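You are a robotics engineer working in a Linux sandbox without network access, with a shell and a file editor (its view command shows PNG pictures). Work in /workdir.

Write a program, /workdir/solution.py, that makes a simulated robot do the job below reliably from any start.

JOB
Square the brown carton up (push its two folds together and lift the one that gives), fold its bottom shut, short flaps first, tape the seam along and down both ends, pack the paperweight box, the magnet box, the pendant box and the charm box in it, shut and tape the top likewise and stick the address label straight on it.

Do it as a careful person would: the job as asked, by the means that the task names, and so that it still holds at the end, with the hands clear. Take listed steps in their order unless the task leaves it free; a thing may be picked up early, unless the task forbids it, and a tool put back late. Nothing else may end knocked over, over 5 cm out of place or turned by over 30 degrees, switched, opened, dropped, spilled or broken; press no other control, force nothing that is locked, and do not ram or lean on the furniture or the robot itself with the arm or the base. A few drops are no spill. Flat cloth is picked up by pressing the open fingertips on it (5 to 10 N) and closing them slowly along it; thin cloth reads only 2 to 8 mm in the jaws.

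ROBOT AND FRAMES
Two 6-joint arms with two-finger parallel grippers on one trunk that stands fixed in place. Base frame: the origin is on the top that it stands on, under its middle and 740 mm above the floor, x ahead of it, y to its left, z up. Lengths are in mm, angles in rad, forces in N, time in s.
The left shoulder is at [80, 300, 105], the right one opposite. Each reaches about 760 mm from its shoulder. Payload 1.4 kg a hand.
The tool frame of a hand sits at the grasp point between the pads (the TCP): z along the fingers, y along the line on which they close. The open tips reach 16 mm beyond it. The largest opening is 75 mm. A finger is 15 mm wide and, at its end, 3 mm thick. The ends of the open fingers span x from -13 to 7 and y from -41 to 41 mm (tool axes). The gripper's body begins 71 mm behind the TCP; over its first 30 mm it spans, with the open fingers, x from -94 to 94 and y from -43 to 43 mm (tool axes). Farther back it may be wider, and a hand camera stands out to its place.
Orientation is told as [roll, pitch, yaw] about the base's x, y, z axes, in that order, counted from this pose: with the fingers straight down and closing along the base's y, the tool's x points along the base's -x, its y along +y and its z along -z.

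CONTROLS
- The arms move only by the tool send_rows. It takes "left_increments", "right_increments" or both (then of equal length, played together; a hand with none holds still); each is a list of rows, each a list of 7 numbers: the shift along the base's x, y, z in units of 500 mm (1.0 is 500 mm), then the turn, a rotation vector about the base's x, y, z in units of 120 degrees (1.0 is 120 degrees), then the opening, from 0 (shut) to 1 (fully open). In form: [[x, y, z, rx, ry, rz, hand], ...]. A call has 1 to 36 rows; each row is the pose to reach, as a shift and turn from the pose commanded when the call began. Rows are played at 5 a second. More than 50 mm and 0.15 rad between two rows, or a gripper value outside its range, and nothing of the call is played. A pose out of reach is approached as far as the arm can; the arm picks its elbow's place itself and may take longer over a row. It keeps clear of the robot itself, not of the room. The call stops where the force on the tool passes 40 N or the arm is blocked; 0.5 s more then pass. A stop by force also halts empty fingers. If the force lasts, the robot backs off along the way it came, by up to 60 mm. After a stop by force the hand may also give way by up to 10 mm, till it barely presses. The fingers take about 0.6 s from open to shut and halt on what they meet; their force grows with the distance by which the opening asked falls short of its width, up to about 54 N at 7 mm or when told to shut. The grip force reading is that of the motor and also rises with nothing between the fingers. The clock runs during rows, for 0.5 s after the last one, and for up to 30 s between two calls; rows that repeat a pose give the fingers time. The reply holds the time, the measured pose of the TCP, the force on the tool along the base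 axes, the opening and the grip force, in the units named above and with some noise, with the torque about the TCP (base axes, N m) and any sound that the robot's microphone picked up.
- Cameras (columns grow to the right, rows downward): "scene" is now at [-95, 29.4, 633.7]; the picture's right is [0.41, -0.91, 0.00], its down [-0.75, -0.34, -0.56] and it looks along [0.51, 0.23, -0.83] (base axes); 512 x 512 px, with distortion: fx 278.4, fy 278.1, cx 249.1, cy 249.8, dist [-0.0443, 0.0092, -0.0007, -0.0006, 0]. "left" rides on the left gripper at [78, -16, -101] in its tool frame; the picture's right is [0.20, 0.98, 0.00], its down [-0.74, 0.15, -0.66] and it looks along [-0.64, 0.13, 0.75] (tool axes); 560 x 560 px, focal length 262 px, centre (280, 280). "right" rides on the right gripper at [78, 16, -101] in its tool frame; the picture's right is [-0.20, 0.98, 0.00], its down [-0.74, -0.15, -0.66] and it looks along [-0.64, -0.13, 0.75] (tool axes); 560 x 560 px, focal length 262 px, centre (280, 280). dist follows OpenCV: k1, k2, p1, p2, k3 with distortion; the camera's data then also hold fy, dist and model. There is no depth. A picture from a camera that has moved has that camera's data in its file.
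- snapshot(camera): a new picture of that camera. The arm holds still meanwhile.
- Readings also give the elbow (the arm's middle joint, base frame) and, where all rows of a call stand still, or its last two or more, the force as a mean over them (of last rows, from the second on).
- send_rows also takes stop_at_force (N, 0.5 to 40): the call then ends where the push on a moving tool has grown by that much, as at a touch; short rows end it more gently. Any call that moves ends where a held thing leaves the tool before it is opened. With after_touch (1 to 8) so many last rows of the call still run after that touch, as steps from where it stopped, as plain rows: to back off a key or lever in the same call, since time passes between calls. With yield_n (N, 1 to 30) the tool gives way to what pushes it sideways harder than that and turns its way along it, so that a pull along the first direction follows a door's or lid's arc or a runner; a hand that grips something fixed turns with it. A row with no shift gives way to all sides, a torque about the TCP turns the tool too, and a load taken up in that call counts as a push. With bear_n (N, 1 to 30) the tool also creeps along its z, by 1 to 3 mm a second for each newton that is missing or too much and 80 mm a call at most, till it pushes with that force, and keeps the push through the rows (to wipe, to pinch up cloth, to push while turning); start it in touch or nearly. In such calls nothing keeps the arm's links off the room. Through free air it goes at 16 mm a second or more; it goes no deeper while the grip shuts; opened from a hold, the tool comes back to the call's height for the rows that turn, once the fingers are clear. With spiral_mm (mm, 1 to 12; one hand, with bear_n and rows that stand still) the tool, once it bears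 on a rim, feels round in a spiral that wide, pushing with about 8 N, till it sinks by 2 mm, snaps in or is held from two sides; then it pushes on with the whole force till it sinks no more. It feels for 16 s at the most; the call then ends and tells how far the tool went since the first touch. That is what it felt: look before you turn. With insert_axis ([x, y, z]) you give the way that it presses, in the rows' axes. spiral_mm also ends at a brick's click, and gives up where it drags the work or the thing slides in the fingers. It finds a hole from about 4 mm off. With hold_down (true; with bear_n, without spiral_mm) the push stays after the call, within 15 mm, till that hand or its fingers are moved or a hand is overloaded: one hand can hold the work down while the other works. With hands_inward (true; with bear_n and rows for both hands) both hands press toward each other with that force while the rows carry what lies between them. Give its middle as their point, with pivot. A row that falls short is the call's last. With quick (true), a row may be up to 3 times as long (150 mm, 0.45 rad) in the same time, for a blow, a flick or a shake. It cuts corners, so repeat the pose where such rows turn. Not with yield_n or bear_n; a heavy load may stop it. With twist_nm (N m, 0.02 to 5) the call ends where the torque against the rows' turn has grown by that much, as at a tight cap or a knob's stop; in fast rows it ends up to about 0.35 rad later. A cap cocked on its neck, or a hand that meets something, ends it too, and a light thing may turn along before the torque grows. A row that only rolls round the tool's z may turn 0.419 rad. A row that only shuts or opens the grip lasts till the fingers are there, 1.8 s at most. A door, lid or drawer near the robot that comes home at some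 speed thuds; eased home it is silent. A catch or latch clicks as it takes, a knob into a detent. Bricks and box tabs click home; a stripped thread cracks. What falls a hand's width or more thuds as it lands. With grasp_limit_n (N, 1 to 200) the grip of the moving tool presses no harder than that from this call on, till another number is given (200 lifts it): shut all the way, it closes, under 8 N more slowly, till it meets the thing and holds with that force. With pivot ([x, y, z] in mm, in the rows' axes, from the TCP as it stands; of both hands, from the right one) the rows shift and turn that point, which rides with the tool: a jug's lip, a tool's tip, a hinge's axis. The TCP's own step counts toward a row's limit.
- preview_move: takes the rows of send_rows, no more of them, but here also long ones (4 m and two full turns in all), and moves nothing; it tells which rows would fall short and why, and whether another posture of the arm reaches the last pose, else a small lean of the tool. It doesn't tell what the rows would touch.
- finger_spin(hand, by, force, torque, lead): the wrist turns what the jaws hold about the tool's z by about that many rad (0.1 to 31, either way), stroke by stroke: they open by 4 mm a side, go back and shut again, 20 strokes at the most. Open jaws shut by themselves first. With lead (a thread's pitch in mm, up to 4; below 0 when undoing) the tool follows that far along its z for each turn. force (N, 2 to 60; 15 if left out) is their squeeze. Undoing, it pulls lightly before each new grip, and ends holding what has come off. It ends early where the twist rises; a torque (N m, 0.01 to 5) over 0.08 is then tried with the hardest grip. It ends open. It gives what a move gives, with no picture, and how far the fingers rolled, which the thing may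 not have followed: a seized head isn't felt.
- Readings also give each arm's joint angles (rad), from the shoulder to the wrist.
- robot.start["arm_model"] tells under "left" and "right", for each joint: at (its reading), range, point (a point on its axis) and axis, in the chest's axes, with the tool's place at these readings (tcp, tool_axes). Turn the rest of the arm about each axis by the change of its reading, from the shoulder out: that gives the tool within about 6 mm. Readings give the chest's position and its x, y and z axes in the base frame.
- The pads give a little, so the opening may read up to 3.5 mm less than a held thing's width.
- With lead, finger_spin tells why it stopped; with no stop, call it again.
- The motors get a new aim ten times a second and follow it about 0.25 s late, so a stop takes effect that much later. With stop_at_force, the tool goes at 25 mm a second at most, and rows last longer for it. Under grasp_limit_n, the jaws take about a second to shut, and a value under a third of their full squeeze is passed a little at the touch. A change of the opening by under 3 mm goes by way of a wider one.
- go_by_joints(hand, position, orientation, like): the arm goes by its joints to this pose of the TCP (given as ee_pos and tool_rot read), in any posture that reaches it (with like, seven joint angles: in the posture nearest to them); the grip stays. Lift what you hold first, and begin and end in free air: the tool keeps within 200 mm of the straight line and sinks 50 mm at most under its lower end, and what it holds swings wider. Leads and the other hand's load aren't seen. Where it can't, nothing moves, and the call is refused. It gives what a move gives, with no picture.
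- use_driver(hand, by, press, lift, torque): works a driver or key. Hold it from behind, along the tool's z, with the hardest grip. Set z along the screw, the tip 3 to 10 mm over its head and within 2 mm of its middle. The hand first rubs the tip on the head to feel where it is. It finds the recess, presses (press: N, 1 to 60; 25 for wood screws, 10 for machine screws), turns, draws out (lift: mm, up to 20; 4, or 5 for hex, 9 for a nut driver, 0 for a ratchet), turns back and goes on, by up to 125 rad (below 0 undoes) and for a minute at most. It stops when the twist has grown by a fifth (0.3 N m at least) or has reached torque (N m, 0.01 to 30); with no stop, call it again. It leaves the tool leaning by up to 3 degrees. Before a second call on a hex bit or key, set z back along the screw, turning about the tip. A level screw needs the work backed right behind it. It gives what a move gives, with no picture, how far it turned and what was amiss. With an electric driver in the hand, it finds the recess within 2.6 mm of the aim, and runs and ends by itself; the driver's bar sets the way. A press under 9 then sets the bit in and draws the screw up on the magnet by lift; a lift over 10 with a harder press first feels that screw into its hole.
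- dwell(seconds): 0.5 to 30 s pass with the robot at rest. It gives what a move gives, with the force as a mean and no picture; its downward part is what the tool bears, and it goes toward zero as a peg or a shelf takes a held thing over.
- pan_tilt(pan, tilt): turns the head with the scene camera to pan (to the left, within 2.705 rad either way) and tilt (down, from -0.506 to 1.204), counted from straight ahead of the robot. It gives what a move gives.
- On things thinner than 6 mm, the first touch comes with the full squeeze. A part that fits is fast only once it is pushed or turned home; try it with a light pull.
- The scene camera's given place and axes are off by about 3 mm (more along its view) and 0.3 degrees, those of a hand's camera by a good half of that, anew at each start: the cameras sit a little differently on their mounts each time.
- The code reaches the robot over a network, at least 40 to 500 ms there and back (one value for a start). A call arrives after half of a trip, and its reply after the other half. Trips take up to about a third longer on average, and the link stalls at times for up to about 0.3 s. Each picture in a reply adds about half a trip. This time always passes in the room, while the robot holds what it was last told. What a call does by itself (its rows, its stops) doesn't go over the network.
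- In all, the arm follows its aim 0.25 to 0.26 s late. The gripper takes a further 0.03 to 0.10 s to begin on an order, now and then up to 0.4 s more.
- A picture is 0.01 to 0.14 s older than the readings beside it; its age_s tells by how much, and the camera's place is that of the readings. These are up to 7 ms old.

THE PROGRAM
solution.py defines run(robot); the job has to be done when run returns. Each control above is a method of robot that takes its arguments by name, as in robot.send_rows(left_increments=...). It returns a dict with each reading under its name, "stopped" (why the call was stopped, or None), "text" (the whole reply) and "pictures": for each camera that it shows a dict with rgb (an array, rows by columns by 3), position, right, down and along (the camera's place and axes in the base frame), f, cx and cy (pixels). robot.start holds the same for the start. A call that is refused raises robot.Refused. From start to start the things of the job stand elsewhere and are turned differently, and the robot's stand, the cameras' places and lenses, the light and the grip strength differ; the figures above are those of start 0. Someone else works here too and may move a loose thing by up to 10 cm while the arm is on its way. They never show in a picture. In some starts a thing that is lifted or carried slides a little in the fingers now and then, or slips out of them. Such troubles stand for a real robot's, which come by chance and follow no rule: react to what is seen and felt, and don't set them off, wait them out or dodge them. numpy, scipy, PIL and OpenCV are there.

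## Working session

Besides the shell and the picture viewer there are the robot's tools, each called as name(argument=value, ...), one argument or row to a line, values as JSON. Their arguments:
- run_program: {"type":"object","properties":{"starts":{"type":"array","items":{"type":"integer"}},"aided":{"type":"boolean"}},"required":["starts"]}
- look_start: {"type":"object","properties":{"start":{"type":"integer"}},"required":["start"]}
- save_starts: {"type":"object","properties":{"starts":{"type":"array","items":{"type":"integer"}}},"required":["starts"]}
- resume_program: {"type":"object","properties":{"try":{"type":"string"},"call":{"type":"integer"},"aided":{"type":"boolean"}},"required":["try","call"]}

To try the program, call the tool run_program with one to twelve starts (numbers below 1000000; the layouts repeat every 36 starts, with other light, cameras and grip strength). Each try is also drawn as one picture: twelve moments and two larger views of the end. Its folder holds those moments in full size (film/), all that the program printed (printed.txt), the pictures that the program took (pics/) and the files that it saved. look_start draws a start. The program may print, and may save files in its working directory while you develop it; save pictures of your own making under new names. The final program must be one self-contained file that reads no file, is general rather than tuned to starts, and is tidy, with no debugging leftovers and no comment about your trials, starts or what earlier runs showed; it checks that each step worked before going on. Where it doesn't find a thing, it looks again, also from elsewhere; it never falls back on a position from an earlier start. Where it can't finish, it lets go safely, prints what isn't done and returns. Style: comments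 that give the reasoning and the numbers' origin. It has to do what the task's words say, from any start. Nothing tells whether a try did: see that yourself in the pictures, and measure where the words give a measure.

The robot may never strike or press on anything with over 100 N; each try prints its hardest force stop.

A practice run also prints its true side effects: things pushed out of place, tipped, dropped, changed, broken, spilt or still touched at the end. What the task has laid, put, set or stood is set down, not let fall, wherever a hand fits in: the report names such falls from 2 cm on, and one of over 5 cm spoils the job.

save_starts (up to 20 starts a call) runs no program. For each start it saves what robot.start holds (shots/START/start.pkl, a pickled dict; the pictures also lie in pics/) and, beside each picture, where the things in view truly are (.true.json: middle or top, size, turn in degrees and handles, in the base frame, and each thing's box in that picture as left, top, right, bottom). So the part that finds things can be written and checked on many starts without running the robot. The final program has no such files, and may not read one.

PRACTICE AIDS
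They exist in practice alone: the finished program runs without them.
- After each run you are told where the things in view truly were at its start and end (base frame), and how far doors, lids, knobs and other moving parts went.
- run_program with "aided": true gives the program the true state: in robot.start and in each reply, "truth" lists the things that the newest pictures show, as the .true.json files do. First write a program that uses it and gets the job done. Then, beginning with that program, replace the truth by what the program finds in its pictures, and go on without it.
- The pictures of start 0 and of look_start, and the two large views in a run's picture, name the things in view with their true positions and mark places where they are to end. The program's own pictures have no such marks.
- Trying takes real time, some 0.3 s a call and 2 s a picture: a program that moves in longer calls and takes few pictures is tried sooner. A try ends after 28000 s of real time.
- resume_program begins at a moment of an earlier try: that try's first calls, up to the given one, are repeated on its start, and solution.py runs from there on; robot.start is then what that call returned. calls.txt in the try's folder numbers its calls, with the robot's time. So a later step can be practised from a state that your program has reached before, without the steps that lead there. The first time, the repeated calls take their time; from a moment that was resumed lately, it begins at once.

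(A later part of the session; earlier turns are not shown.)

```bash
cd /workdir && cat src/g_run.py && cat dev/drv.py && cat dev/build.py && cat solution.py
```

```text
# ---------------------------------------------------------------- the job

STEPS = [('finding the things', get_bearings),
         ('making room', make_room),
         ('laying the flat carton in front', lay_flat_carton),
         ('squaring the carton up', square_up),
         ('standing it bottom up', stand_on_top_flaps),
         ('folding the short bottom flaps', fold_short_flaps),
         ('folding the long bottom flaps', shut),
         ('taping the bottom', tape),
         ('turning the carton upright', turn_upright),
         ('packing the goods', pack),
         ('folding the short top flaps', fold_short_flaps),
         ('folding the long top flaps', shut),
         ('taping the top', tape),
         ('sticking the label on', stick_label),
         ('putting the board and the gun back', tidy_up)]


def set_down(bench):
    """Lays what is carried back where it was taken from."""
    arms, (hand, name, pose, aim) = bench.arms, bench.carrying
    if arms.gap(hand) < 10 and name != 'label':         # it has slipped out, and is looked for from there
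        bench.release()
        bench.note(name, pose)
    elif name == 'gun':
        put_gun(bench, pose)
    else:
        arms.travel(**{hand: aim.but(90 * UP)})
        arms.move(**{hand: aim}, speed=70)
        arms.grip(hand, 75)
        bench.release()
        bench.note(name, pose)
        arms.move(**{hand: aim.but(90 * UP, gap=75)})


def clear_hands(bench, keep=None):
    """Ends all pressing, takes the hands out of the work and empties them, without letting anything fall."""
    arms = bench.arms
    if 'carton' in bench.pose:      # flaps may have sprung up
        parts = [part for form, pose in bench.guesses() for part in KINDS[form].shape(pose)]
        arms.blocks['carton'] = Block([np.vstack(parts)], bench.pose['carton'][2])
    for h in HANDS:
        pinches = arms.gap(h) > arms.aim[h].gap + 1 and not (bench.carrying and bench.carrying[0] == h)
        with contextlib.suppress(Trouble):
            arms.move(**{h: Aim(arms.point(h), arms.axes(h), min(arms.gap(h) + 12, 75) if pinches else None)}, rest=2)
    for h in HANDS * 2:         # one hand may have to go before the other can
        with contextlib.suppress(Trouble):
            arms.withdraw(h)
    if bench.carrying and bench.carrying[1] != keep:
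        set_down(bench)
    arms.travel(**PARK)


def work(bench, steps):
    """Does the steps in their order. One that fails is begun again from empty hands and a new look at all things."""
    for done, (name, step) in enumerate(steps):
        bench.maybe = []
        for bench.tries in range(5):
            bench.arms.margin = 25 + 8 * bench.tries        # that leads to other poses than those that failed
            try:
                if bench.tries:
                    clear_hands(bench, keep='label')        # it would stick wherever it was laid
                if bench.tries and 'carton' in bench.pose:
                    bench.review()
                step(bench)
                break
            except (Trouble, bench.arms.robot.Refused) as trouble:
                print(f'While {name}: {trouble}.')
        else:
            try:
                clear_hands(bench)
            except (Trouble, bench.arms.robot.Refused) as trouble:
                print(f'While letting go: {trouble}.')
            print('Not done:', '; '.join(name for name, _ in steps[done:]) + '.')
            return


def run(robot):
    work(Bench(robot), STEPS)
"""driver for the full program in the simulator: logs moves and looks against the truth, writes checkpoints"""
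from hx import *
import dv
def where(): return '.'.join([f'{x.name}:{x.lineno}' for x in traceback.extract_stack() if '/src/' in x.filename and 'a_core' not in x.filename and 'g_run' not in x.filename][-1:])
def true_carton(T):
    ths=[T[k]['now'] if k!='back wall' else 180-T[k]['now'] for k in('left wall','right wall','back wall') if k in T]
    if not ths: return 'no truth'
    th=ths[0]*DEG; s=71.5*vec(-np.cos(th),np.sin(th),0); M=[];P=[]
    PARTS={'brown carton':('centre',-s),'back wall':('centre',s),'left wall':('centre',101.5*X),'right wall':('centre',-101.5*X)}
    for e,z in(('top',UP),('bottom',-UP)):
        PARTS.update({f'front {e} flap':('pivot',-s+50*z),f'back {e} flap':('pivot',s+50*z),f'left {e} flap':('pivot',101.5*X+47*z),f'right {e} flap':('pivot',-101.5*X+47*z)})
    for k,(key,m) in PARTS.items():
        if k in T: M.append(m); P.append(T[k][key])
    if len(M)<3: return 'no truth'
    M=np.array(M,float);P=np.array(P,float)
    R=Rotation.align_vectors(P-P.mean(0),M-M.mean(0))[0].as_matrix(); C=P.mean(0)-R@M.mean(0)
    return f'{C.round()} a={angle_of(R[:,0])/DEG:.0f} ez={np.round(R[:,2]*100)} th={th/DEG:.0f} '+' '.join(''.join(x[0] for x in k.split()[:2])+f"={t['now']:.0f}" for k,t in sorted(T.items()) if 'flap' in k and abs(t['now'])>2)
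TRUE={'gun':'red tape gun','label':'address label','board':'goods board'}
def truth_of(b,name):
    T=b.arms.robot.fresh
    if name=='carton': return true_carton(T)
    t=T.get(TRUE.get(name,name)); return t and f"{t['centre']} {t['yaw']} tilt {t['tilt']}"
def failure():
    e=sys.exc_info()[1]; return ' '.join(f'{x.name}:{x.lineno}' for x in traceback.extract_tb(e.__traceback__) if '/src/' in x.filename)+f' {type(e).__name__}: {e}'+('' if isinstance(e,Trouble) else traceback.format_exc()[-600:])
def fmt(p): return f'{p[:2].round()} {(p[2:]/DEG).round() if len(p)!=4 or p[3]<4 else (p[2]/DEG).round()}'
LABEL_LOOKS=False; BENCH=[]; done=set()
def inspect_far(b):
    top,a,e,n=b.box(); target=top+103*e-25*UP; rng=np.random.default_rng(3)
    V=[((v[1].p-target)@e/norm(v[1].p-target),h,v[1]) for h in HANDS for v in b.eyes.viewpoints(h,target,40,rng)]
    c,h,aim=max(V,key=lambda v:v[0])
    try:
        b.arms.travel(**{h:aim}); b.eyes.look(h); print('   FARLOOK',b.arms.robot.n,h,round(c,2)); b.arms.travel(**PARK); b.look('scene',top); print('   NEARLOOK',b.arms.robot.n)
    except Trouble as t: print('   FARLOOK failed',t)
def instrument():
    record(); move=Arms.move; see=Bench.see; match=Bench.match
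    def m(s,left=None,right=None,**k):
        n0=len(s.sounds); move(s,left,right,**k); out=[]
        for h,w in zip(HANDS,(left,right)):
            if w is not None:
                a=s.aim[h]; p=s.point(h,a.at); out.append(f'{h[0].upper()} {p.round()} off{(p-a.p).round()} {norm(turn_of(s.axes(h)@a.R.T))/DEG:.0f}d F{s.force(h).round()} g{s.gap(h):.0f}'.replace('.','').replace('  ',' ').replace('[ ','['))
        if not any(x.name=='tour' for x in traceback.extract_stack()): print(f'{s.robot.n} {s.reply["time"]:.0f}s',where(),*out)
        if LABEL_LOOKS and where().startswith('stick_label') and (s.aim['left'].gap<20) and s.aim['left'].p[2]>120 and s.aim['left'].p[1]<380:
            key=where()
            if key not in done:
                done.add(key); b=BENCH[0]; b.look('scene',s.aim['left'].p); b.eyes.look('left'); print('   LABEL',s.robot.n,truth_of(b,'label'),s.robot.fresh.get('address label',{}).get('foot_top_z'))
    def mt(s,name,pictures,guess,trust=0):
        r=match(s,name,pictures,guess,trust); s.last_overlap=r[1]
        if trust and not any(x.name=='review' for x in traceback.extract_stack()): print(f'{s.arms.robot.n} CONFIRM',name,fmt(r[0]),f'ov {r[1]:.2f} was',fmt(guess))
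        return r
    def se(s,name,*c):
        r=see(s,name,*c); print(f'{s.arms.robot.n} SEE',where(),name,fmt(r),f'ov {s.last_overlap:.2f} | true',truth_of(s,name)); return r
    review=Bench.review
    def rv(s):
        try: review(s)
        finally:
            s.arms.robot.fresh=s.arms.robot.T; print('REVIEW',s.form)
            for k,p in s.pose.items(): print('  ',k,fmt(p),'|',truth_of(s,k))
    Bench.review=rv
    play=Arms.play; relax=Arms.relax
    def pl(s,rows,**k): s.dbg=(dict(s.sent),rows); play(s,rows,**k); s.dbg=None
    def rl(s):
        if getattr(s,'dbg',None):
            sent,rows=s.dbg; s.dbg=None
            for h,r in rows.items():
                print('   STOP',h,'from',(sent[h]/DEG).round(),'to',(r[-1][0]/DEG).round(),len(r),'rows; now',(s.joints(h)/DEG).round(),'read',(np.array(s.reply[h+'_joint angles'])/DEG).round(),'F',s.force(h),'T',s.reply[h+'_torque'])
                print('     clear',dict(zip(['table','behind','fixed','self','column']+list(s.blocks),s.clearances(h,s.joints(h),s.fixed_balls(h)).round().tolist())))
        relax(s)
    Arms.move=m; Bench.see=se; Bench.match=mt; Arms.play=pl; Arms.relax=rl
def save(b,i):
    b.arms.call('dwell',seconds=.5); r=b.arms.robot; b.arms.robot=None; rep=b.arms.reply; b.arms.reply={k:v for k,v in rep.items() if k not in('pictures','truth')}
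    pickle.dump((b,i,r.n,r.T,dict(BASE)),open(f'ck_{rep["time"]:.1f}.pkl','wb')); b.arms.robot=r
    print('CHECKPOINT before step',i,STEPS[i][0] if i<len(STEPS) else 'end','call',r.n,'t',rep['time'],'cpu',round(time.process_time()))
def upgrade(b):
    """old checkpoints lack newer attributes"""
    if not hasattr(b.arms,'chance'): b.arms.chance=np.random.default_rng(0)
    if not hasattr(b,'tries'): b.tries=0
    if not hasattr(b,'label_side'): b.label_side=None
    if not hasattr(b,'maybe'): b.maybe=[]
    if not hasattr(b,'bent'): b.bent=False
    if not hasattr(b.arms,'margin'): b.arms.margin=25
    if not hasattr(b.eyes,'samples'):
        b.eyes.table=b.table; b.eyes.samples={c:np.zeros((0,3)) for c in b.eyes.error}
        front,right,_=b.table
        for name, gap, height in (('counter', 28, 160), ('oven', 150, 425)): b.arms.blocks[name] = plain_block((front + gap + 312, right - gap - 300), 0, 600, 600, height)
def load(robot):
    t=robot.start['time']; C=[]
    for f in sorted(glob.glob('/workdir/runs/*/ck_*.pkl'),reverse=True):
        try: tt=float(os.path.basename(f)[3:-4])
        except ValueError: continue
        if abs(tt-t)<1.5:
            c=pickle.load(open(f,'rb')); C.append((abs(tt-t)+sum(norm(vec(*c[0].arms.reply[h+'_ee_pos'])-robot.start[h+'_ee_pos']) for h in HANDS),f,c))
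    d,f,(b,i,n,T,base)=min(C,key=lambda c:round(c[0],1)); print('resumed',f,d); BASE.update(base)
    b.arms.robot=Spy(robot,n,T); upgrade(b)
    return b,i
def drive(robot,upto=99,retry=False,extra=None):
    sys.stdout=open('log.txt','w',buffering=1); instrument()
    b,first=load(robot) if robot.start['time']>1 else (Bench(Spy(robot)),0)
    BENCH.append(b)
    try:
        if extra: return extra(b)
        if retry:
            def wrapped(i,f):
                def g(b):
                    if i>first and i not in seen: save(b,i)
                    seen.add(i); print('==== STEP',i,STEPS[i][0])
                    try: f(b)
                    except Exception: print('FAILED',failure()); raise
                    if i==0:
                        for k,p in b.pose.items(): b.arms.robot.fresh=b.arms.robot.T; print('  ',k,fmt(p),'|',truth_of(b,k))
                    if f is stick_label: b.look('scene',b.box()[0]); print('   LABELEND',b.arms.robot.n,truth_of(b,'label'),'|',true_carton(b.arms.robot.fresh))
                return g
            seen=set(); work(b,[(n,wrapped(i,f)) for i,(n,f) in list(enumerate(STEPS))[first:upto]])
        else:
            for i in range(first,min(upto,len(STEPS))):
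                print('==== STEP',i,STEPS[i][0]); STEPS[i][1](b)
                if i==0:
                    for k,p in b.pose.items(): b.arms.robot.fresh=b.arms.robot.T; print('  ',k,fmt(p),'|',truth_of(b,k))
                save(b,i+1)
    except Exception:
        print('FAILED',failure())
    for c in ('scene','left','right'):
        b.eyes.look(c)
        if c=='scene': print('END',true_carton(b.arms.robot.fresh))
"""build.py [dev]: writes solution.py, either the single file or the dev stub"""
import glob,sys
if len(sys.argv)>1:
    text="import sys; sys.path.insert(0,'/workdir/dev')\nfrom drv import *\ndef run(robot): drive(robot,retry=True)\n"
else:
    text=''.join(l for f in sorted(glob.glob('/workdir/src/[a-z]_*.py')) for l in open(f) if '#DEV' not in l)
    compile(text,'solution.py','exec')
open('/workdir/solution.py','w').write(text); print(len(text.split('\n')),'lines')
import sys; sys.path.insert(0,'/workdir/dev')
from drv import *
import dv
def run(robot):
    chk=dv.check; n={}
    def check(c,what):
        n[what]=n.get(what,0)+1
        if what in('the fold does not give','the fold has slipped away','the carton has slipped from the hands') and n[what]==1: raise Trouble('TEST '+what)
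        chk(c,what)
    dv.check=check
    mv=Arms.move
    def m(s,*a,**k):
        mv(s,*a,**k)
        if where().startswith(('open_carton:14','open_carton:15','raise_walls','set_creases')) and n.get('a finger has landed on the carton',0)>1:
            b=BENCH[0]; b.eyes.look('scene'); print('    TRUE',s.robot.n,true_carton(s.robot.fresh))
    Arms.move=m
    drive(robot,upto=6,retry=True)
```

```bash
cd /workdir && cat src/a_core.py
```

```text
import contextlib
import copy
import functools
import itertools

import numpy as np
import cv2
from scipy import ndimage, optimize
from scipy.spatial.transform import Rotation

# ---------------------------------------------------------------- geometry (mm, rad, N)

HANDS = ('left', 'right')
SIDE = {'left': 1, 'right': -1}
X, Y, UP = np.eye(3)
LEVEL = np.array([1., 1., 0.])
DEG = np.pi / 180
POINTING_DOWN = np.diag([-1., 1., -1.])     # the tool's axes at roll = pitch = yaw = 0


class Trouble(Exception):
    """A step didn't work."""


def check(condition, what):
    if not condition:
        raise Trouble(what)


def vec(*a):
    return np.array(a, float)


def norm(v):
    return float(np.linalg.norm(v))


def unit(v):
    return np.asarray(v, float) / norm(v)


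def heading(a):
    return vec(np.cos(a), np.sin(a), 0)


def angle_of(v):
    return float(np.arctan2(v[1], v[0]))


def wrap(a, period=2 * np.pi):
    return (a + period / 2) % period - period / 2


def turn(v):
    """Rotation matrix of a rotation vector."""
    return cv2.Rodrigues(np.asarray(v, float))[0]


def turn_of(R):
    return Rotation.from_matrix(R).as_rotvec()


def frame(z, x):
    """Axes with this z, and with x as near to the given one as can be."""
    z = unit(z)
    x = unit(x - z * (z @ x))
    return np.column_stack([x, np.cross(z, x), z])


def down(yaw, lean=0., toward=None):
    """Fingers down and closing across yaw, the tips leaning out toward a heading (yaw unless given)."""
    toward = yaw if toward is None else toward
    return turn(-lean * heading(toward + np.pi / 2)) @ turn(yaw * UP) @ POINTING_DOWN


def slab(middle, yaw, length, width, z0, z1):
    """The corners of an upright box."""
    corners = np.array([(x * length / 2, y * width / 2, z) for x in (-1, 1) for y in (-1, 1) for z in (z0, z1)])
    return vec(*middle[:2], 0) + corners @ turn(yaw * UP).T


# ---------------------------------------------------------------- the arms

# Link lengths and joint ranges are those of robot.start["arm_model"], with both arms in one sign convention.
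NOMINAL_BASE = {'left': vec(60, 300, 105), 'right': vec(60, -300, 105)}
BASE = dict(NOMINAL_BASE)
UPPER_ARM, FOREARM, FOREARM_BEND, WRIST = 264., 252.2, 0.2402, 74.
TCP_FROM_WRIST = vec(44, 0, 166.2)
LOW = vec(-2.583, -1.536, 0.035, -1.536, -1.536, -2.059)
HIGH = vec(2.583, 2.059, 3.054, 1.536, 1.536, 2.059)
STIFFNESS = vec(80, 80, 80, 10, 10, 10) * 1000      # N mm per rad: joint lag against the torque read
TIP = vec(0, 0, 16)                                 # the fingertips in the tool frame
NO_LIMIT = 200                                      # as a limit of the grip's force


def chain(hand, q):
    """TCP, tool axes, and a point on and the axis of each joint."""
    A = turn(q[0] * UP)
    shoulder = BASE[hand] + 20 * A[:, 0]
    elbow = shoulder + A @ turn(q[1] * Y) @ UP * UPPER_ARM
    pitch = elbow + A @ turn((q[1] + q[2] - FOREARM_BEND) * Y) @ UP * FOREARM
    H = A @ turn((q[1] + q[2] + q[3]) * Y)
    wrist = pitch + WRIST * H[:, 2]
    R = H @ turn(q[4] * X) @ turn(q[5] * UP)
    points = np.array([BASE[hand], shoulder, elbow, pitch, wrist, wrist])
    axes = np.array([UP, A[:, 1], A[:, 1], A[:, 1], H[:, 0], R[:, 2]])
    return wrist + R @ TCP_FROM_WRIST, R, points, axes


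def joints_for(hand, p, R):
    """The joint angles for a pose, and how far they are from the ends of their ranges (below 0: out of reach)."""
    d = p - R @ TCP_FROM_WRIST - BASE[hand]
    yaw = angle_of(d)
    M = turn(-yaw * UP) @ R
    pitch = (np.arctan2(M[0, 2], M[2, 2]) + np.pi / 4) % (2 * np.pi) - np.pi / 4
    out, up = np.hypot(d[0], d[1]) - 20 - WRIST * np.sin(pitch), d[2] - WRIST * np.cos(pitch)
    span = np.hypot(out, up)
    bend = np.arccos(np.clip((span ** 2 - UPPER_ARM ** 2 - FOREARM ** 2) / (2 * UPPER_ARM * FOREARM), -1, 1))
    shoulder = np.arctan2(out, up) - np.arctan2(FOREARM * np.sin(bend), UPPER_ARM + FOREARM * np.cos(bend))
    elbow = bend + FOREARM_BEND
    q = vec(yaw, shoulder, elbow, pitch - shoulder - elbow, np.arcsin(np.clip(-M[1, 2], -1, 1)),
            np.arctan2(M[1, 0], M[1, 1]))
    return q, min((q - LOW).min(), (HIGH - q).min(), (UPPER_ARM + FOREARM - span) / 100)


def reach(hand, aim):
    """joints_for an aim. High up or far out, the wrist can't bend enough for the fingers to point down: they then
    lean outward about the aim's point, till the wrist has 0.1 rad to spare."""
    R = aim.R
    for _ in range(30):
        q, margin = joints_for(hand, aim.p - R @ aim.at, R)
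        over = q[3] - (HIGH[3] - .1)
        if over < .001:
            break
        R = turn(-min(.4 * over, .06) * heading(q[0] + np.pi / 2)) @ R
    return q, margin


def torques(hand, q, force, at):
    """Joint torques with which the arm pushes with force at a point of the tool."""
    p, R, points, axes = chain(hand, q)
    return np.cross(axes, p + R @ at - points) @ force


def bearing(hand, p):
    return angle_of(p - BASE[hand])


class Aim:
    """Where a point of the tool (the fingertips unless given) is to be, the tool's axes, the opening in mm (None:
    as it is) and the force with which that point is to push there."""

    def __init__(self, p, R, gap=None, push=(0, 0, 0), at=TIP):
        self.p, self.R, self.gap, self.push, self.at = np.array(p, float), R, gap, np.array(push, float), at

    def but(self, shift=0., **changes):
        a = Aim(self.p + shift, self.R, self.gap, self.push, self.at)
        a.__dict__.update(changes)
        return a

    def back(self, by):
        """The same, drawn back along the fingers and not pushing."""
        return self.but(-by * self.R[:, 2], push=np.zeros(3))


PARK = {h: Aim((330, SIDE[h] * 420, 230), down(SIDE[h] * .4, .6)) for h in HANDS}       # out of the head's view of the work
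AHEAD = {h: Aim((400, SIDE[h] * 290, 150), down(0, .2)) for h in HANDS}                 # and of what lies beside it

# Balls (x, y, z, radius) that cover a finger and the rest of the hand, in the tool frame, and the camera's mast.
# The sizes are those of the robot's own parts as its cameras show them.
FINGER_BALLS = np.array([(-2, 2, 7, 9), (-8, 3, -12, 15), (-18, 4, -38, 24), (-55, 2, -47, 19), (-80, 2, -54, 13)], float)
HAND_BALLS = np.array([(x, y, -77, 24) for x in (-10, -44, -77) for y in (-25, 25)]
                      + [(-44, 0, -120, 34), (-44, 0, -166, 36), (25, 0, -118, 12), (52, 0, -113, 17)], float)
CAMERA_BALL = {'left': vec(86, -17, -111, 26), 'right': vec(86, 17, -111, 26)}
MAST_BALLS = np.array([(0, 0, 30, 52), (0, 0, 90, 48), (-130, 0, 640, 90)]
                      + [(-160 * t, 0, 130 + 490 * t, 24) for t in np.linspace(0, 1, 14)])
NO_BALLS = np.zeros((0, 4))
ARM_BALLS = 16      # the last balls of Arms.balls: from the wrist's motor back to the foot


def gaps_between(A, B):
    return np.linalg.norm(A[:, None, :3] - B[None, :, :3], axis=2) - A[:, None, 3] - B[None, :, 3]


class Block:
    """Something to keep clear of: an upright box with this heading round each of its parts. The boxes go on far
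    under the table, so that the gap to a thing's footprint is the one along the table, even where they overlap."""

    def __init__(self, parts, yaw):
        self.R = turn(yaw * UP)
        low, high = (np.array([end(part @ self.R, axis=0) for part in parts]) for end in (np.min, np.max))
        low[:, 2] = -1000
        self.middles, self.halves = (high + low)[:, None] / 2, (high - low)[:, None] / 2

    def floor(self):
        """Points all over its footprint, as balls without a radius."""
        steps = np.linspace(-1, 1, 13)
        points = (self.middles + self.halves * vec(*[(x, y, 0) for x in steps for y in steps])).reshape(-1, 3)
        return np.c_[points @ self.R.T, 0 * points[:, 0]]

    def gaps(self, balls):
        d = np.abs(balls[:, :3] @ self.R - self.middles) - self.halves
        return (np.linalg.norm(np.maximum(d, 0), axis=2) + np.minimum(d.max(2), 0)).min(0) - balls[:, 3]


def plain_block(middle, yaw, length, width, height):
    return Block([slab(middle, yaw, length, width, 0, height)], yaw)


class Arms:
    """Moves both arms. The joints are springs of known stiffness, so a force is had by commanding the joints
    beyond the pose by torque / stiffness, and a surface is felt by how far the tool stays behind. All angles kept
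    here are true ones: the reading plus that joint's offset."""

    def __init__(self, robot):
        self.robot, self.reply = robot, robot.start
        BASE.update(NOMINAL_BASE)
        self.offset = {h: np.zeros(6) for h in HANDS}
        self.shift = {h: np.zeros(3) for h in HANDS}
        self.home = {h: self.joints(h) for h in HANDS}
        self.sent = dict(self.home)
        self.aim = {h: Aim(self.point(h), self.axes(h), 75.) for h in HANDS}
        self.load = dict.fromkeys(HANDS)            # weight of a held tool and where in the tool frame it acts
        self.held = dict.fromkeys(HANDS, NO_BALLS)      # balls that cover what the hand holds
        self.blocks = {}
        self.margin = 25                            # the clearance that is sought where there is a choice of poses
        self.sounds = []
        self.chance = np.random.default_rng(0)

    def call(self, name, **arguments):
        self.reply = getattr(self.robot, name)(**arguments)
        for line in self.reply['text'].split('\n'):
            if line.startswith('heard:'):
                self.sounds += line[6:].replace(',', ' ').split()
        return self.reply

    def heard(self):
        """The sounds since this was last asked."""
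        sounds, self.sounds = self.sounds, []
        return sounds

    def joints(self, hand):
        R = Rotation.from_euler('xyz', self.reply[hand + '_tool_rot']).as_matrix() @ POINTING_DOWN
        return joints_for(hand, self.reply[hand + '_ee_pos'] + self.shift[hand], R)[0] + self.offset[hand]

    def axes(self, hand):
        return chain(hand, self.joints(hand))[1]

    def point(self, hand, at=TIP):
        p, R = chain(hand, self.joints(hand))[:2]
        return p + R @ at

    def gap(self, hand):
        return self.reply[hand + '_gripper_width']

    def force(self, hand):
        return np.array(self.reply[hand + '_ft_force'])

    def set_offset(self, hand, offset, shift):
        self.shift[hand], BASE[hand] = shift, NOMINAL_BASE[hand] + shift
        self.sent[hand] = self.sent[hand] + offset - self.offset[hand]
        self.offset[hand] = offset
        self.aim[hand] = Aim(*chain(hand, self.sent[hand])[:2], self.aim[hand].gap, at=0 * X)

    def command(self, hand, aim):
        q, margin = reach(hand, aim)
        if margin < -0.1:
            raise Trouble(f'the {hand} hand cannot reach {aim.p.round()}')
        torque = torques(hand, q, aim.push, aim.at)
        if self.load[hand]:
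            torque = torque + torques(hand, q, self.load[hand][0] * UP, self.load[hand][1])
        return np.clip(q + torque / STIFFNESS, LOW + .02 + self.offset[hand], HIGH - .02 + self.offset[hand])

    def between(self, hand, start, q0, end, t, by_joints):
        if by_joints:
            return q0 + t * (self.command(hand, end) - q0)
        p0 = start.p + start.R @ (end.at - start.at)
        R = turn(t * turn_of(end.R @ start.R.T)) @ start.R
        aim = Aim(p0 + t * (end.p - p0), R, None, start.push + t * (end.push - start.push), end.at)
        return self.command(hand, aim) + (1 - t) * (q0 - self.command(hand, start))     # a change of load fades in

    def move(self, left=None, right=None, speed=150., spin=.65, by_joints=False, rest=0, **options):
        """Takes each hand through an aim or a list of aims; the two lists are kept in step. Speeds are per
        second; rest is a number of rows for which the last pose is kept."""
        ways = {h: w if isinstance(w, list) else [w] for h, w in zip(HANDS, (left, right)) if w is not None}
        rows, last = {h: [] for h in ways}, dict(self.sent)
        for i in range(max(map(len, ways.values()))):
            ends = {h: w[min(i, len(w) - 1)] for h, w in ways.items()}
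            ends = {h: a if a.gap is not None else a.but(gap=self.aim[h].gap) for h, a in ends.items()}
            count = 1
            while True:
                part = {h: [self.between(h, self.aim[h], last[h], ends[h], (k + 1) / count, by_joints)
                            for k in range(count)] for h in ways}
                over = max(self.excess(h, [last[h]] + part[h], speed, spin) for h in ways)
                if over <= 1:
                    break
                if count > 150:
                    raise Trouble('the way to a pose passes a twist of the wrist')
                count = max(count + 1, int(np.ceil(count * over)))
            for h in ways:
                gaps = np.linspace(self.aim[h].gap, ends[h].gap, count + 1)[1:]
                rows[h] += zip(part[h], gaps)
                self.aim[h], last[h] = ends[h], part[h][-1]
        self.play({h: r + r[-1:] * rest for h, r in rows.items()}, **options)

    def follow(self, *stages, **options):
        """move, through stages that each hold an aim for every hand that takes part."""
        self.move(**{h: [stage[h] for stage in stages] for h in stages[0]}, **options)

    def settle(self, along=np.ones(3), speed=80, **aims):
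        """Goes to the aims, then on by what friction and sag have left of the way. Returns those additions."""
        self.move(**aims, speed=speed)
        extra = {h: along * np.clip(a.p - self.point(h, a.at), -20, 20) for h, a in aims.items()}
        self.move(**{h: a.but(extra[h]) for h, a in aims.items()}, speed=speed)
        return extra

    def as_read(self, hand, q):
        p, R = chain(hand, q - self.offset[hand])[:2]
        return p - self.shift[hand], R

    def excess(self, hand, qs, speed, spin):
        """The longest of these rows, in parts of what is allowed (five rows a second, 50 mm and 0.15 rad at most).
        Near a twist of the wrist its joints swing much faster than the tool, so they get a limit of their own."""
        poses = [self.as_read(hand, q) for q in qs]
        return max(abs(np.diff(qs, axis=0)).max() / .25,
                   *(max(norm(b[0] - a[0]) / min(speed / 5, 49), norm(turn_of(b[1] @ a[1].T)) / min(spin / 5, .148))
                     for a, b in zip(poses, poses[1:])))

    def play(self, rows, **arguments):
        count = len(next(iter(rows.values())))
        for first in range(0, count, 36):
            for h, r in rows.items():
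                p0, R0 = self.as_read(h, self.sent[h])
                arguments[h + '_increments'] = [
                    [*((p - p0) / 500).tolist(), *(turn_of(R @ R0.T) / (120 * DEG)).tolist(), float(gap / 75)]
                    for (p, R), gap in ((self.as_read(h, q), gap) for q, gap in r[first:first + 36])]
            reply = self.call('send_rows', **arguments)
            self.sent.update({h: r[first:first + 36][-1][0] for h, r in rows.items()})
            why = reply['stopped'] or next((s for s in reply['text'].split('\n') if 'out of reach' in s), None)
            if why:
                # A wrist that is level bends so far under a load that it may count as blocked in the last row, in
                # free air. Then the work goes on, once the other hand presses as before.
                aims = dict(self.aim)
                self.relax()
                check(any(self.load[h] and f'row {count - first} ({h} hand): the arm was blocked' in why for h in rows),
                      f'a move ended early ({why})')
                self.move(**{h: aim for h, aim in aims.items() if not self.load[h]}, speed=60)

    def relax(self):
        """A call that ends early changes the commanded poses of both hands. This makes them known ones again:
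        where the hands are."""
        for h in HANDS:
            self.aim[h] = Aim(self.point(h), self.axes(h), self.aim[h].gap)
            self.sent[h] = self.command(h, self.aim[h])
            p, R = self.as_read(h, self.sent[h])
            try:
                self.call('go_by_joints', hand=h, position=p.tolist(),
                          orientation=Rotation.from_matrix(R @ POINTING_DOWN).as_euler('xyz').tolist())
            except self.robot.Refused:
                self.sent[h] = self.joints(h)

    def grip(self, hand, gap, **options):
        self.move(**{hand: self.aim[hand].but(gap=gap)}, rest=5 if options else 3, **options)

    def withdraw(self, hand):
        """Backs a hand out of what it is in or on: along its fingers or, where that is out of reach, straight up."""
        for _ in range(5):
            gaps = self.clearances(hand, self.sent[hand], self.fixed_balls(hand))
            if min(gaps[2], *gaps[5:]) > 20:
                return
            ways = self.aim[hand].back(35).but(12 * UP), self.aim[hand].but(35 * UP)
            self.move(**{hand: min(ways, key=lambda aim: self.crowding({hand: aim}, touching=self.blocks) // 1500)}, speed=80)

    def balls(self, hand, q, gap=None):
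        """Balls that cover the arm and what it holds."""
        p, R, (foot, shoulder, elbow, pitch, wrist, _), axes = chain(hand, q)
        finger = FINGER_BALLS + vec(0, (self.aim[hand].gap if gap is None else gap) / 2, 0, 0)
        tool = np.vstack([self.held[hand], finger, finger * vec(1, -1, 1, 1), HAND_BALLS, CAMERA_BALL[hand]])
        forearm = turn(FOREARM_BEND * axes[1]) @ (pitch - elbow) * np.cos(FOREARM_BEND)     # it is set off the elbow
        arm = [(*(wrist - 58 * axes[4]), 44), (*((pitch + wrist) / 2 - 40 * axes[4]), 38), (*pitch, 40)]
        arm += [(*(pitch - t * forearm), r) for t, r in ((.17, 34), (.34, 34), (.5, 36), (.67, 40), (.84, 62), (1, 46))] + [(*elbow, 46)]
        arm += [(*(elbow + t * (shoulder - elbow)), 36) for t in (.2, .4, .6, .8)] + [(*shoulder, 48), (*(foot - 55 * UP), 56)]
        return np.vstack([np.c_[p + tool[:, :3] @ R.T, tool[:, 3]], arm])

    def clearances(self, hand, q, fixed, gap=None, touching=()):
        """Gaps to the table, to what stands behind the robot, to fixed balls, to the arm itself, to the space over
        the arm's foot (where a pose no longer fixes the posture) and to each block."""
        B = self.balls(hand, q, gap)
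        out = (chain(hand, q)[2][4] - BASE[hand]) @ heading(q[0])
        return vec((B[:-3, 2] - B[:-3, 3]).min(), (B[:, 0] - B[:, 3]).min() + 170, gaps_between(B, fixed).min(),
                   gaps_between(B[:-ARM_BALLS], B[-7:]).min(), out - 130,
                   *(k.gaps(B[:-2]).min() for name, k in self.blocks.items() if name not in touching))

    def crowding(self, *stages, touching=(), alone=False):
        """How ill the arms fit into these stages: the sum of the squares by which each clearance, and the joints'
        leeway at 200 mm per rad, falls short of the margin. A lean that the reach forces on a hand counts likewise.
        With alone, an arm that has no aim in a stage is taken to be out of the way."""
        total = 0
        for stage in stages:
            postures = {h: reach(h, aim) for h, aim in stage.items()}
            for h, (q, leeway) in postures.items():
                other = HANDS[h == 'left']
                fixed = (np.vstack([MAST_BALLS, self.balls(other, postures[other][0], stage[other].gap)]) if other in stage
                         else MAST_BALLS if alone else self.fixed_balls(h))
                room = np.r_[200 * leeway, self.margin - 100 * norm(chain(h, q)[1] - stage[h].R),
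                             self.clearances(h, q, fixed, stage[h].gap, touching)]
                total += (np.maximum(self.margin - room, 0) ** 2 + 10 * np.minimum(room, 0) ** 2).sum()
        return total

    def fixed_balls(self, hand):
        other = HANDS[hand == 'left']
        return np.vstack([MAST_BALLS, self.balls(other, self.joints(other))])

    def route(self, hand, aim, growth=1 / 12):
        """Joint angles through which the arm gets to an aim, 25 mm clear of everything: straight, or else along two
        random trees grown from both ends. Where an end is nearer to something, the gap is to grow from there or, if
        it can't, not to shrink."""
        start, end, fixed = self.sent[hand], self.command(hand, aim), self.fixed_balls(hand)
        gap = max(self.aim[hand].gap, aim.gap or 0)
        at_start, at_end = (self.clearances(hand, q, fixed, gap) for q in (start, end))
        check(at_end[2] > 3, f'the {hand} hand has no room at {aim.p.round()}')
        lever = vec(500, 500, 400, 250, 200, 150)       # mm that a part of the hand moves per rad of each joint

        def roomy(q):
            need = np.minimum(at_start + growth * norm((q - start) * lever), at_end + growth * norm((q - end) * lever))
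            return (self.clearances(hand, q, fixed, gap) >= np.minimum(need - 5, 25)).all()

        def free(a, b):
            steps = int(norm((b - a) * lever) / 20) + 2
            order = sorted(range(1, steps + 1), key=lambda k: -(k & -k))        # coarse ones first
            return all(roomy(a + (b - a) * k / steps) for k in order)

        def nearest(ways, q):
            return ways[np.linalg.norm((np.array([way[-1] for way in ways]) - q) * lever, axis=1).argmin()]

        if free(start, end):
            return []
        trees = [[start]], [[end]]      # each tree as the ways from its root
        for k in range(4000):
            own, other = trees[k % 2], trees[1 - k % 2]
            target = start + (end - start) * self.chance.random() + self.chance.normal(size=6) * (100 + k / 5) / lever
            way = nearest(own, target)
            step = np.clip(target, LOW + .12, HIGH - .12) - way[-1]
            node = way[-1] + step * min(1, 150 / norm(step * lever))
            if free(way[-1], node):
                own.append(way + [node])
                rest = nearest(other, node)
                if free(node, rest[-1]):
                    way, short = (own[-1] + rest[::-1])[::1 - 2 * (k % 2)], []
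                    while len(way) > 1:         # corners are cut where that is free
                        way = way[next(i for i in range(len(way) - 1, 0, -1) if i == 1 or free(way[0], way[i])):]
                        short.append(way[0])
                    return short[:-1]
        check(growth, f'there is no free way for the {hand} hand to {aim.p.round()}')
        return self.route(hand, aim, 0)

    def travel(self, **aims):
        """Takes the hands to these aims round whatever is in the way, one after the other. If each is in the
        other's way, one is parked first."""
        for hand, aim in aims.items():
            try:
                detour = self.route(hand, aim)
                break
            except Trouble:
                if len(aims) == 1:
                    raise
        else:
            self.travel(right=PARK['right'])
            hand, aim, detour = 'left', aims['left'], self.route('left', aims['left'])
        for leg in [Aim(*chain(hand, q)[:2], at=0 * X) for q in detour] + [aim]:        # it halts at each corner
            self.move(**{hand: leg}, by_joints=True, speed=170 if self.load[hand] else 230, spin=.73)
        if norm(self.point(hand, aim.at) - aim.p) > (65 if self.load[hand] else 45):
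            self.relax()
            raise Trouble(f'the {hand} hand has not arrived at {aim.p.round()}')
        if len(aims) == 2:
            self.travel(**{h: a for h, a in aims.items() if h != hand})
```

```bash
cd /workdir && cat src/d_bench.py src/c_things.py
```

```text
# ---------------------------------------------------------------- the bench

FEET = [plain_block(NOMINAL_BASE[h], 0, 92, 200, 20) for h in HANDS] + [plain_block((0, 0), 0, 104, 104, 20)]


class Bench:
    """The robot, and where the things on the table were last seen."""

    def __init__(self, robot):
        self.arms = Arms(robot)
        self.eyes = Eyes(self.arms)
        self.pose, self.home = {}, {}       # home: where a thing that was moved out of its place belongs
        self.form = 'flat'                  # of the carton
        self.maybe = []                     # other forms and poses that a step under way may leave it in
        self.bent = False                   # whether its creases have given once
        self.packed = []
        self.label_side = None              # from which side the label was pinched
        self.tries = 0                      # how often the present step has failed
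        self.carrying = None                # the hand, the thing, the pose that it had, and the aim of the grip

    def kind(self, name):
        return KINDS[self.form if name == 'carton' else name]

    def note(self, name, pose):
        if name in GOODS:       # they start on the board, but may be moved or fall off it
            off = 'board' in self.pose and self.arms.blocks['board'].gaps(vec([*pose[:2], 0, 0]))[0] > 0
            pose = np.r_[pose[:3], 0 if off else 8]
        self.pose[name] = np.array(pose, float)
        self.arms.blocks[name] = Block(self.kind(name).bulk(pose), pose[2])

    def forget(self, name):
        self.pose.pop(name, None)
        self.arms.blocks.pop(name, None)

    def release(self):
        """Notes that nothing is carried any more."""
        hand, self.carrying = self.carrying[0], None
        self.arms.load[hand], self.arms.held[hand] = None, NO_BALLS

    def room(self, block, but):
        """The gap between a block and the nearest foot or other thing."""
        others = FEET + [b for name, b in self.arms.blocks.items() if name != but]
        return min(b.gaps(block.floor()).min() for b in others)

    def look(self, camera, toward):
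        if camera == 'scene':
            self.eyes.turn_head(.75 * np.sign(toward[1]) * (abs(toward[1]) > 330))
        return self.eyes.look(camera)

    def look_at_load(self, hand, *cameras):
        """Pictures in which what a hand holds doesn't count as a part of the robot."""
        balls, self.arms.held[hand] = self.arms.held[hand], NO_BALLS
        pictures = [self.look(camera, self.arms.point(hand)) for camera in cameras]
        self.arms.held[hand] = balls
        return pictures

    def match(self, name, pictures, guess, trust=0):
        """Fits a thing to pictures. Things that stand on it, or could be taken for it, are left out."""
        kind = self.kind(name)
        unclear = {'card': ('board', 'gun', *GOODS), 'wood': ('carton', *GOODS), 'red': ('magnet box',),
                   'magnet box': ('gun',)}.get(kind.colour, ())
        others = [part for n in unclear if n in self.pose for part in self.kind(n).bulk(self.pose[n])]
        if name == 'label':
            pictures = lit_as_at(guess, pictures)
        if name == 'board':     # in warm light the floor has the same colour
            front, right, left = self.eyes.table
            others += [slab(p, 0, 400, 400, 0, 0) for p in ((front + 195, guess[1]), (guess[0], right - 195), (guess[0], left + 195))]
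        return fit(pictures, kind.colour, kind.shape, guess, kind.steps, others, kind.cells, trust)

    def hunt(self, name, pictures, least):
        """Whether these pictures show a thing anywhere on the table; its pose is noted."""
        kind, (front, right, left) = self.kind(name), self.eyes.table
        known = self.pose.get(name, vec(0, 0, 0, 8)[:len(kind.steps)])
        origin = np.r_[0, 0, 0, known[3:]]
        parts = kind.shape(origin)
        layers = [(kind.colour, parts, [])] + [('dark', feeder_shape(origin), parts)] * (name == 'label')
        top = np.vstack(parts)[:, 2].max()
        for guess in search(pictures, top if top < 100 else top / 2, layers, (0, front, right, left)):
            turns = range(4 if top > 100 else 1)        # a tall thing's outline on a level says little about its heading
            pose, overlap = max((self.match(name, pictures, np.r_[guess + k * np.pi / 4 * UP, known[3:]]) for k in turns),
                                key=lambda match: match[1])
            if name == 'label':         # the feeder must be under it
                _, feeder = fit(lit_as_at(pose, pictures), 'dark', feeder_shape, pose, (0, 0, 0), label_shape(pose), (5,), 1)
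                overlap = min(overlap, feeder + .1)
            if overlap > least and pose[0] < front and right < pose[1] < left:
                pose[2] = known[2] + wrap(pose[2] - known[2], kind.symmetry)
                self.note(name, pose)
                return True
        return False

    def find(self, name, pictures=()):
        """Searches for a thing: in these pictures, then with the free hands elsewhere and through their cameras."""
        chance = np.random.default_rng(2)
        for attempt in range(4):
            if pictures and self.hunt(name, pictures, self.kind(name).least - .04 * attempt):
                return
            check(attempt < 3, f'the {name} is not to be seen')
            pictures = []
            for h in HANDS:
                if self.carrying and self.carrying[0] == h:
                    continue
                target = at(self.pose[name]) if name in self.pose and attempt < 2 else vec(250, SIDE[h] * 250 * attempt, 0)
                try:
                    for _, aim in self.eyes.viewpoints(h, target, attempt, chance) if attempt else ():
                        self.arms.travel(**{h: aim})
                        pictures.append(self.eyes.look(h))
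                    self.arms.travel(**{h: (PARK, AHEAD, PARK)[attempt][h]})
                except Trouble:
                    pass
            pictures += self.eyes.look_round()

    def update(self, name, pictures, trust=0):
        pose, overlap = self.match(name, pictures, self.pose[name], trust)
        if overlap > self.kind(name).least:
            self.note(name, pose)
        else:
            self.find(name, pictures)

    def see(self, name, *cameras):
        """The pose of a thing, from a new look with the head and these hands."""
        self.update(name, [self.look(c, self.pose[name]) for c in ('scene', *cameras)])
        return self.pose[name]

    def guesses(self):
        """The forms and poses that the carton may have after a step has failed. Flaps rest open, half open or shut."""
        for form, pose in [(self.form, self.pose['carton']), *self.maybe]:
            if form in ('flat', 'tube'):
                yield form, pose
            else:
                for flaps in ((0, 0, 0), (0, 0, 85), (47, 47, 87), (90, 90, 90)):
                    yield form, np.r_[pose[:3], vec(*flaps) * DEG, pose[6]]

    def review(self):
        """Finds out anew how all things lie."""
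        pictures, fits = self.eyes.look_round(), []
        for self.form, guess in list(self.guesses()):
            pose, overlap = self.match('carton', pictures, guess)
            if self.form != 'tube' or 20 * DEG < pose[3] < 140 * DEG:       # any flatter, and it is pressed flat again
                fits.append((overlap, self.form, pose))
        _, self.form, pose = max(fits, key=lambda option: option[0])
        self.note('carton', pose)
        for name in list(self.pose):
            self.update(name, pictures, trust=1)

    def confirm(self, names, *cameras, within=15):
        """A last look before things are touched, with the hands staying where they are: someone may have moved them."""
        pictures = [self.look(c, self.pose[names[0]]) for c in ('scene', *cameras)]
        for name in names:
            pose, overlap = self.match(name, pictures, self.pose[name], trust=1)
            moved = norm((pose - self.pose[name])[:3] / self.kind(name).steps[:3])
            check(moved < within and overlap > self.kind(name).least - .2, f'the {name} has moved')

    def box(self):
        """The middle of the standing carton's top, its heading, and unit vectors along and across its seam."""
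        x, y, a = self.pose['carton'][:3]
        return vec(x, y, BODY if self.form == 'upright' else ON_FLAPS), a, heading(a), heading(a + np.pi / 2)

    def expect_flaps(self, long, short):
        self.note('carton', np.r_[self.pose['carton'][:3], long * DEG, long * DEG, short * DEG, self.pose['carton'][6]])

    def work_y(self):
        """The carton is worked on a little right of the middle, which suits the left hand's taping, but 140 mm
        (its half diagonal and a margin) from the things on either side."""
        spans = [(b.floor()[:, 1].min(), b.floor()[:, 1].max()) for n, b in self.arms.blocks.items() if n != 'carton']
        right = max([-400] + [high for low, high in spans if low + high < 0])
        left = min([400] + [low for low, high in spans if low + high > 0])
        return float(np.clip(-30, right + 140, left - 140))


def get_bearings(bench):
    """Finds the things, then uses them as landmarks to learn where the cameras and the fingertips truly are."""
    arms, eyes = bench.arms, bench.eyes
    arms.blocks['unknown'] = plain_block((300, 0), 0, 440, 1700, 80)
    pictures = eyes.look_round()
    arms.move(**{h: arms.aim[h].but(50 * UP) for h in HANDS})
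    arms.travel(**PARK)
    pictures += eyes.look_round()
    front, right, _ = eyes.table = table_edges(pictures)
    for name, gap, height in (('counter', 28, 160), ('oven', 150, 425)):        # off the table's front right corner
        arms.blocks[name] = plain_block((front + gap + 312, right - gap - 300), 0, 600, 600, height)
    for name in ('gun', 'label', *GOODS, 'board', 'carton'):
        bench.find(name, pictures)
    if slot_side(pictures, bench.pose['carton']) < 0:
        bench.note('carton', bench.pose['carton'] + vec(0, 0, np.pi))
    for h in HANDS:
        pictures += eyes.tour(h, [at(bench.pose['board'], z=40), at(bench.pose['gun'], 37, 8, 45)])
        arms.travel(**{h: PARK[h]})
    eyes.adjust(pictures)
    del arms.blocks['unknown']
    for name in ('gun', 'label', *GOODS, 'board', 'carton'):
        pose, overlap = bench.match(name, pictures[:6], bench.pose[name])
        bench.note(name, pose)


# ---------------------------------------------------------------- the things

# Sizes are measured on the things. A pose is x, y and a heading, followed by whatever else of the thing can change.
LONG, SHORT, FLAP = 203., 143., 70.         # the carton from hinge to hinge, and a flap
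BODY, CARD = 104., 4.                       # its height when shut, and the thickness of the card
FLAT, OPEN = 339., 241.                     # from fold to fold when flat; its height with the flaps of both ends open


def at(pose, x=0., y=0., z=0.):
    """A point given in the axes of a pose."""
    return vec(pose[0], pose[1], z) + x * heading(pose[2]) + y * heading(pose[2] + np.pi / 2)


def flat_shape(pose):
    """The flat carton, heading from the fold that stays down to the one that gives; its bottom flaps lie to the right."""
    return [slab(pose, pose[2], FLAT, OPEN, 0, 11)]


def tube_shape(pose):
    """The opened carton on its front wall, heading as when flat; then the angle to which the short walls have risen."""
    x, z = (SHORT + CARD) * np.cos(pose[3]), (SHORT + CARD) * np.sin(pose[3])
    return [np.array([at(pose, s * (LONG + CARD) / 2 + t * x, y, t * z)
                      for s in (-1, 1) for t in (0, 1) for y in (-OPEN / 2, OPEN / 2)])]


def box_shape(pose, top):
    """The upright carton, heading along its seam; then how far the upper flaps are folded (the long ones on the left
    and the right, and the short ones), and how far it is out of square."""
    parts = [slab((0, 0), 0, 201, 141, 0, top)]         # as they look: the corners are rounded, the flaps cut back
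    for s, long_angle in zip((1, -1), pose[3:5]):
        parts.append(np.array([(x, s * (70.5 - r * np.sin(long_angle)), top - 2 + r * np.cos(long_angle))
                               for x in (-96, 96) for r in (0, 73)]))
        parts.append(np.array([(s * (100.5 - r * np.sin(pose[5])), y, top - 5 + r * np.cos(pose[5]))
                               for y in (-67, 67) for r in (0, 75)]))
    return [at(pose) + part @ np.array([heading(pose[2]), heading(pose[2] + np.pi / 2 + pose[6]), UP]) for part in parts]


def good_shape(pose):
    """One of the goods; then the height of what it stands on."""
    return [slab(pose, pose[2], 54, 54, pose[3], pose[3] + 40)]


def board_shape(pose):
    return [slab(pose, pose[2], 200, 200, 0, 8)]


# The tape gun lies on its side and heads toward its roller. Its red parts are the handle and the hub of the roll.
GUN_RED = [slab((-88, -18), 0, 130, 20, 17, 41), vec(37, 8.5, 54) + 37.5 * CIRCLE]
GUN_ROLL = np.vstack([vec(37, 8.5, z) + 54 * CIRCLE for z in (4, 54)])
GUN_GRIP, GUN_ROLLER, ROLLER_RADIUS = vec(-40, -18, 29), vec(141, -50, 29), 12.5


def gun_shape(pose, parts=GUN_RED):
    return [at(pose) + part @ turn(pose[2] * UP).T for part in parts]


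def gun_bulk(pose):
    return gun_shape(pose, GUN_RED + [GUN_ROLL, slab((125, -35), 0, 58, 56, 2, 56)])


LABEL_LENGTH, LABEL_WIDTH, FEEDER_TOP = 114., 76., 75.


def label_shape(pose, z=FEEDER_TOP):
    """The label, heading toward the end that stands out over the feeder."""
    return [slab(pose, pose[2], LABEL_LENGTH, LABEL_WIDTH, z, z + .3)]


def feeder_shape(pose):
    return [slab(at(pose, -26), pose[2], 118, 120, 0, FEEDER_TOP)]


def label_bulk(pose):
    return label_shape(pose) + feeder_shape(pose)


class Kind:
    """How a thing is recognised: the colour and shape that are compared, the change of each of the pose's numbers
    that moves its outline by 1 mm, the turn after which it looks the same, and all that it fills."""

    def __init__(self, colour, shape, steps, symmetry, bulk=None, least=.7, cells=(12, 5, 2)):
        self.colour, self.shape, self.steps, self.symmetry = colour, shape, (1, 1, *steps), symmetry
        self.bulk, self.least, self.cells = bulk or (lambda pose: [np.vstack(shape(pose))]), least, cells


ON_FLAPS = BODY + FLAP
KINDS = {'flat': Kind('card', flat_shape, (.006,), np.pi, least=.8),
         'tube': Kind('card', tube_shape, (.006, .008), np.pi, least=.85),
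         'upturned': Kind('card', lambda pose: box_shape(pose, ON_FLAPS), (.008, .02, .02, .02, .012), np.pi, least=.85),
         'upright': Kind('card', lambda pose: box_shape(pose, BODY), (.008, .02, .02, .02, .012), np.pi, least=.85),
         'gun': Kind('red', gun_shape, (.008,), 2 * np.pi, gun_bulk, least=.55),
         'label': Kind('white', label_shape, (.02,), 2 * np.pi, label_bulk, least=.7, cells=(8, 4, 2)),
         'board': Kind('wood', board_shape, (.008,), np.pi / 2, least=.55),
         **{name: Kind(name, good_shape, (.03, 0), np.pi / 2, least=.5, cells=(8, 4, 2)) for name in GOODS}}


def table_edges(pictures):
    """The table's front, right and left edge: where, going outward, grey gives way to the floor's beige."""
    points = grid(0, 800, -1000, 1000, 0, 5)
    votes = np.clip(sum(p.sample((p.mask('table') - 2 * p.mask('floor')) * (1 - p.robot()), points) for p in pictures), -2, 1)
    front = 5 * np.cumsum(votes[:, 130:270].sum(1)).argmax()
    across = votes[:front // 5].sum(0)
    return front, -5 * np.cumsum(across[200::-1]).argmax(), 5 * np.cumsum(across[200:]).argmax()


def slot_side(pictures, pose):
    """1 if the flat carton heads as its pose says, -1 if the other way. The slots between the flaps of its upper
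    layer are dark lines that lie 30 mm from the middle, toward the fold that stays down."""
    depth = np.zeros(2)
    for p in pictures:
        light, known = p.log[..., 1], (1 - p.robot())
        for k, side in enumerate((-30, 30)):
            for y in (-85, 85):
                points = np.array([[at(pose, side + dx, y + dy, 10) for dx in range(-16, 17)] for dy in range(-24, 25, 3)])
                if p.sample(known, points).min() > .99:
                    profile = p.sample(light, points).mean(0)
                    depth[k] = max(depth[k], min(profile[:6].mean(), profile[-6:].mean()) - profile.min())
    return 1 if depth[0] >= depth[1] else -1
```

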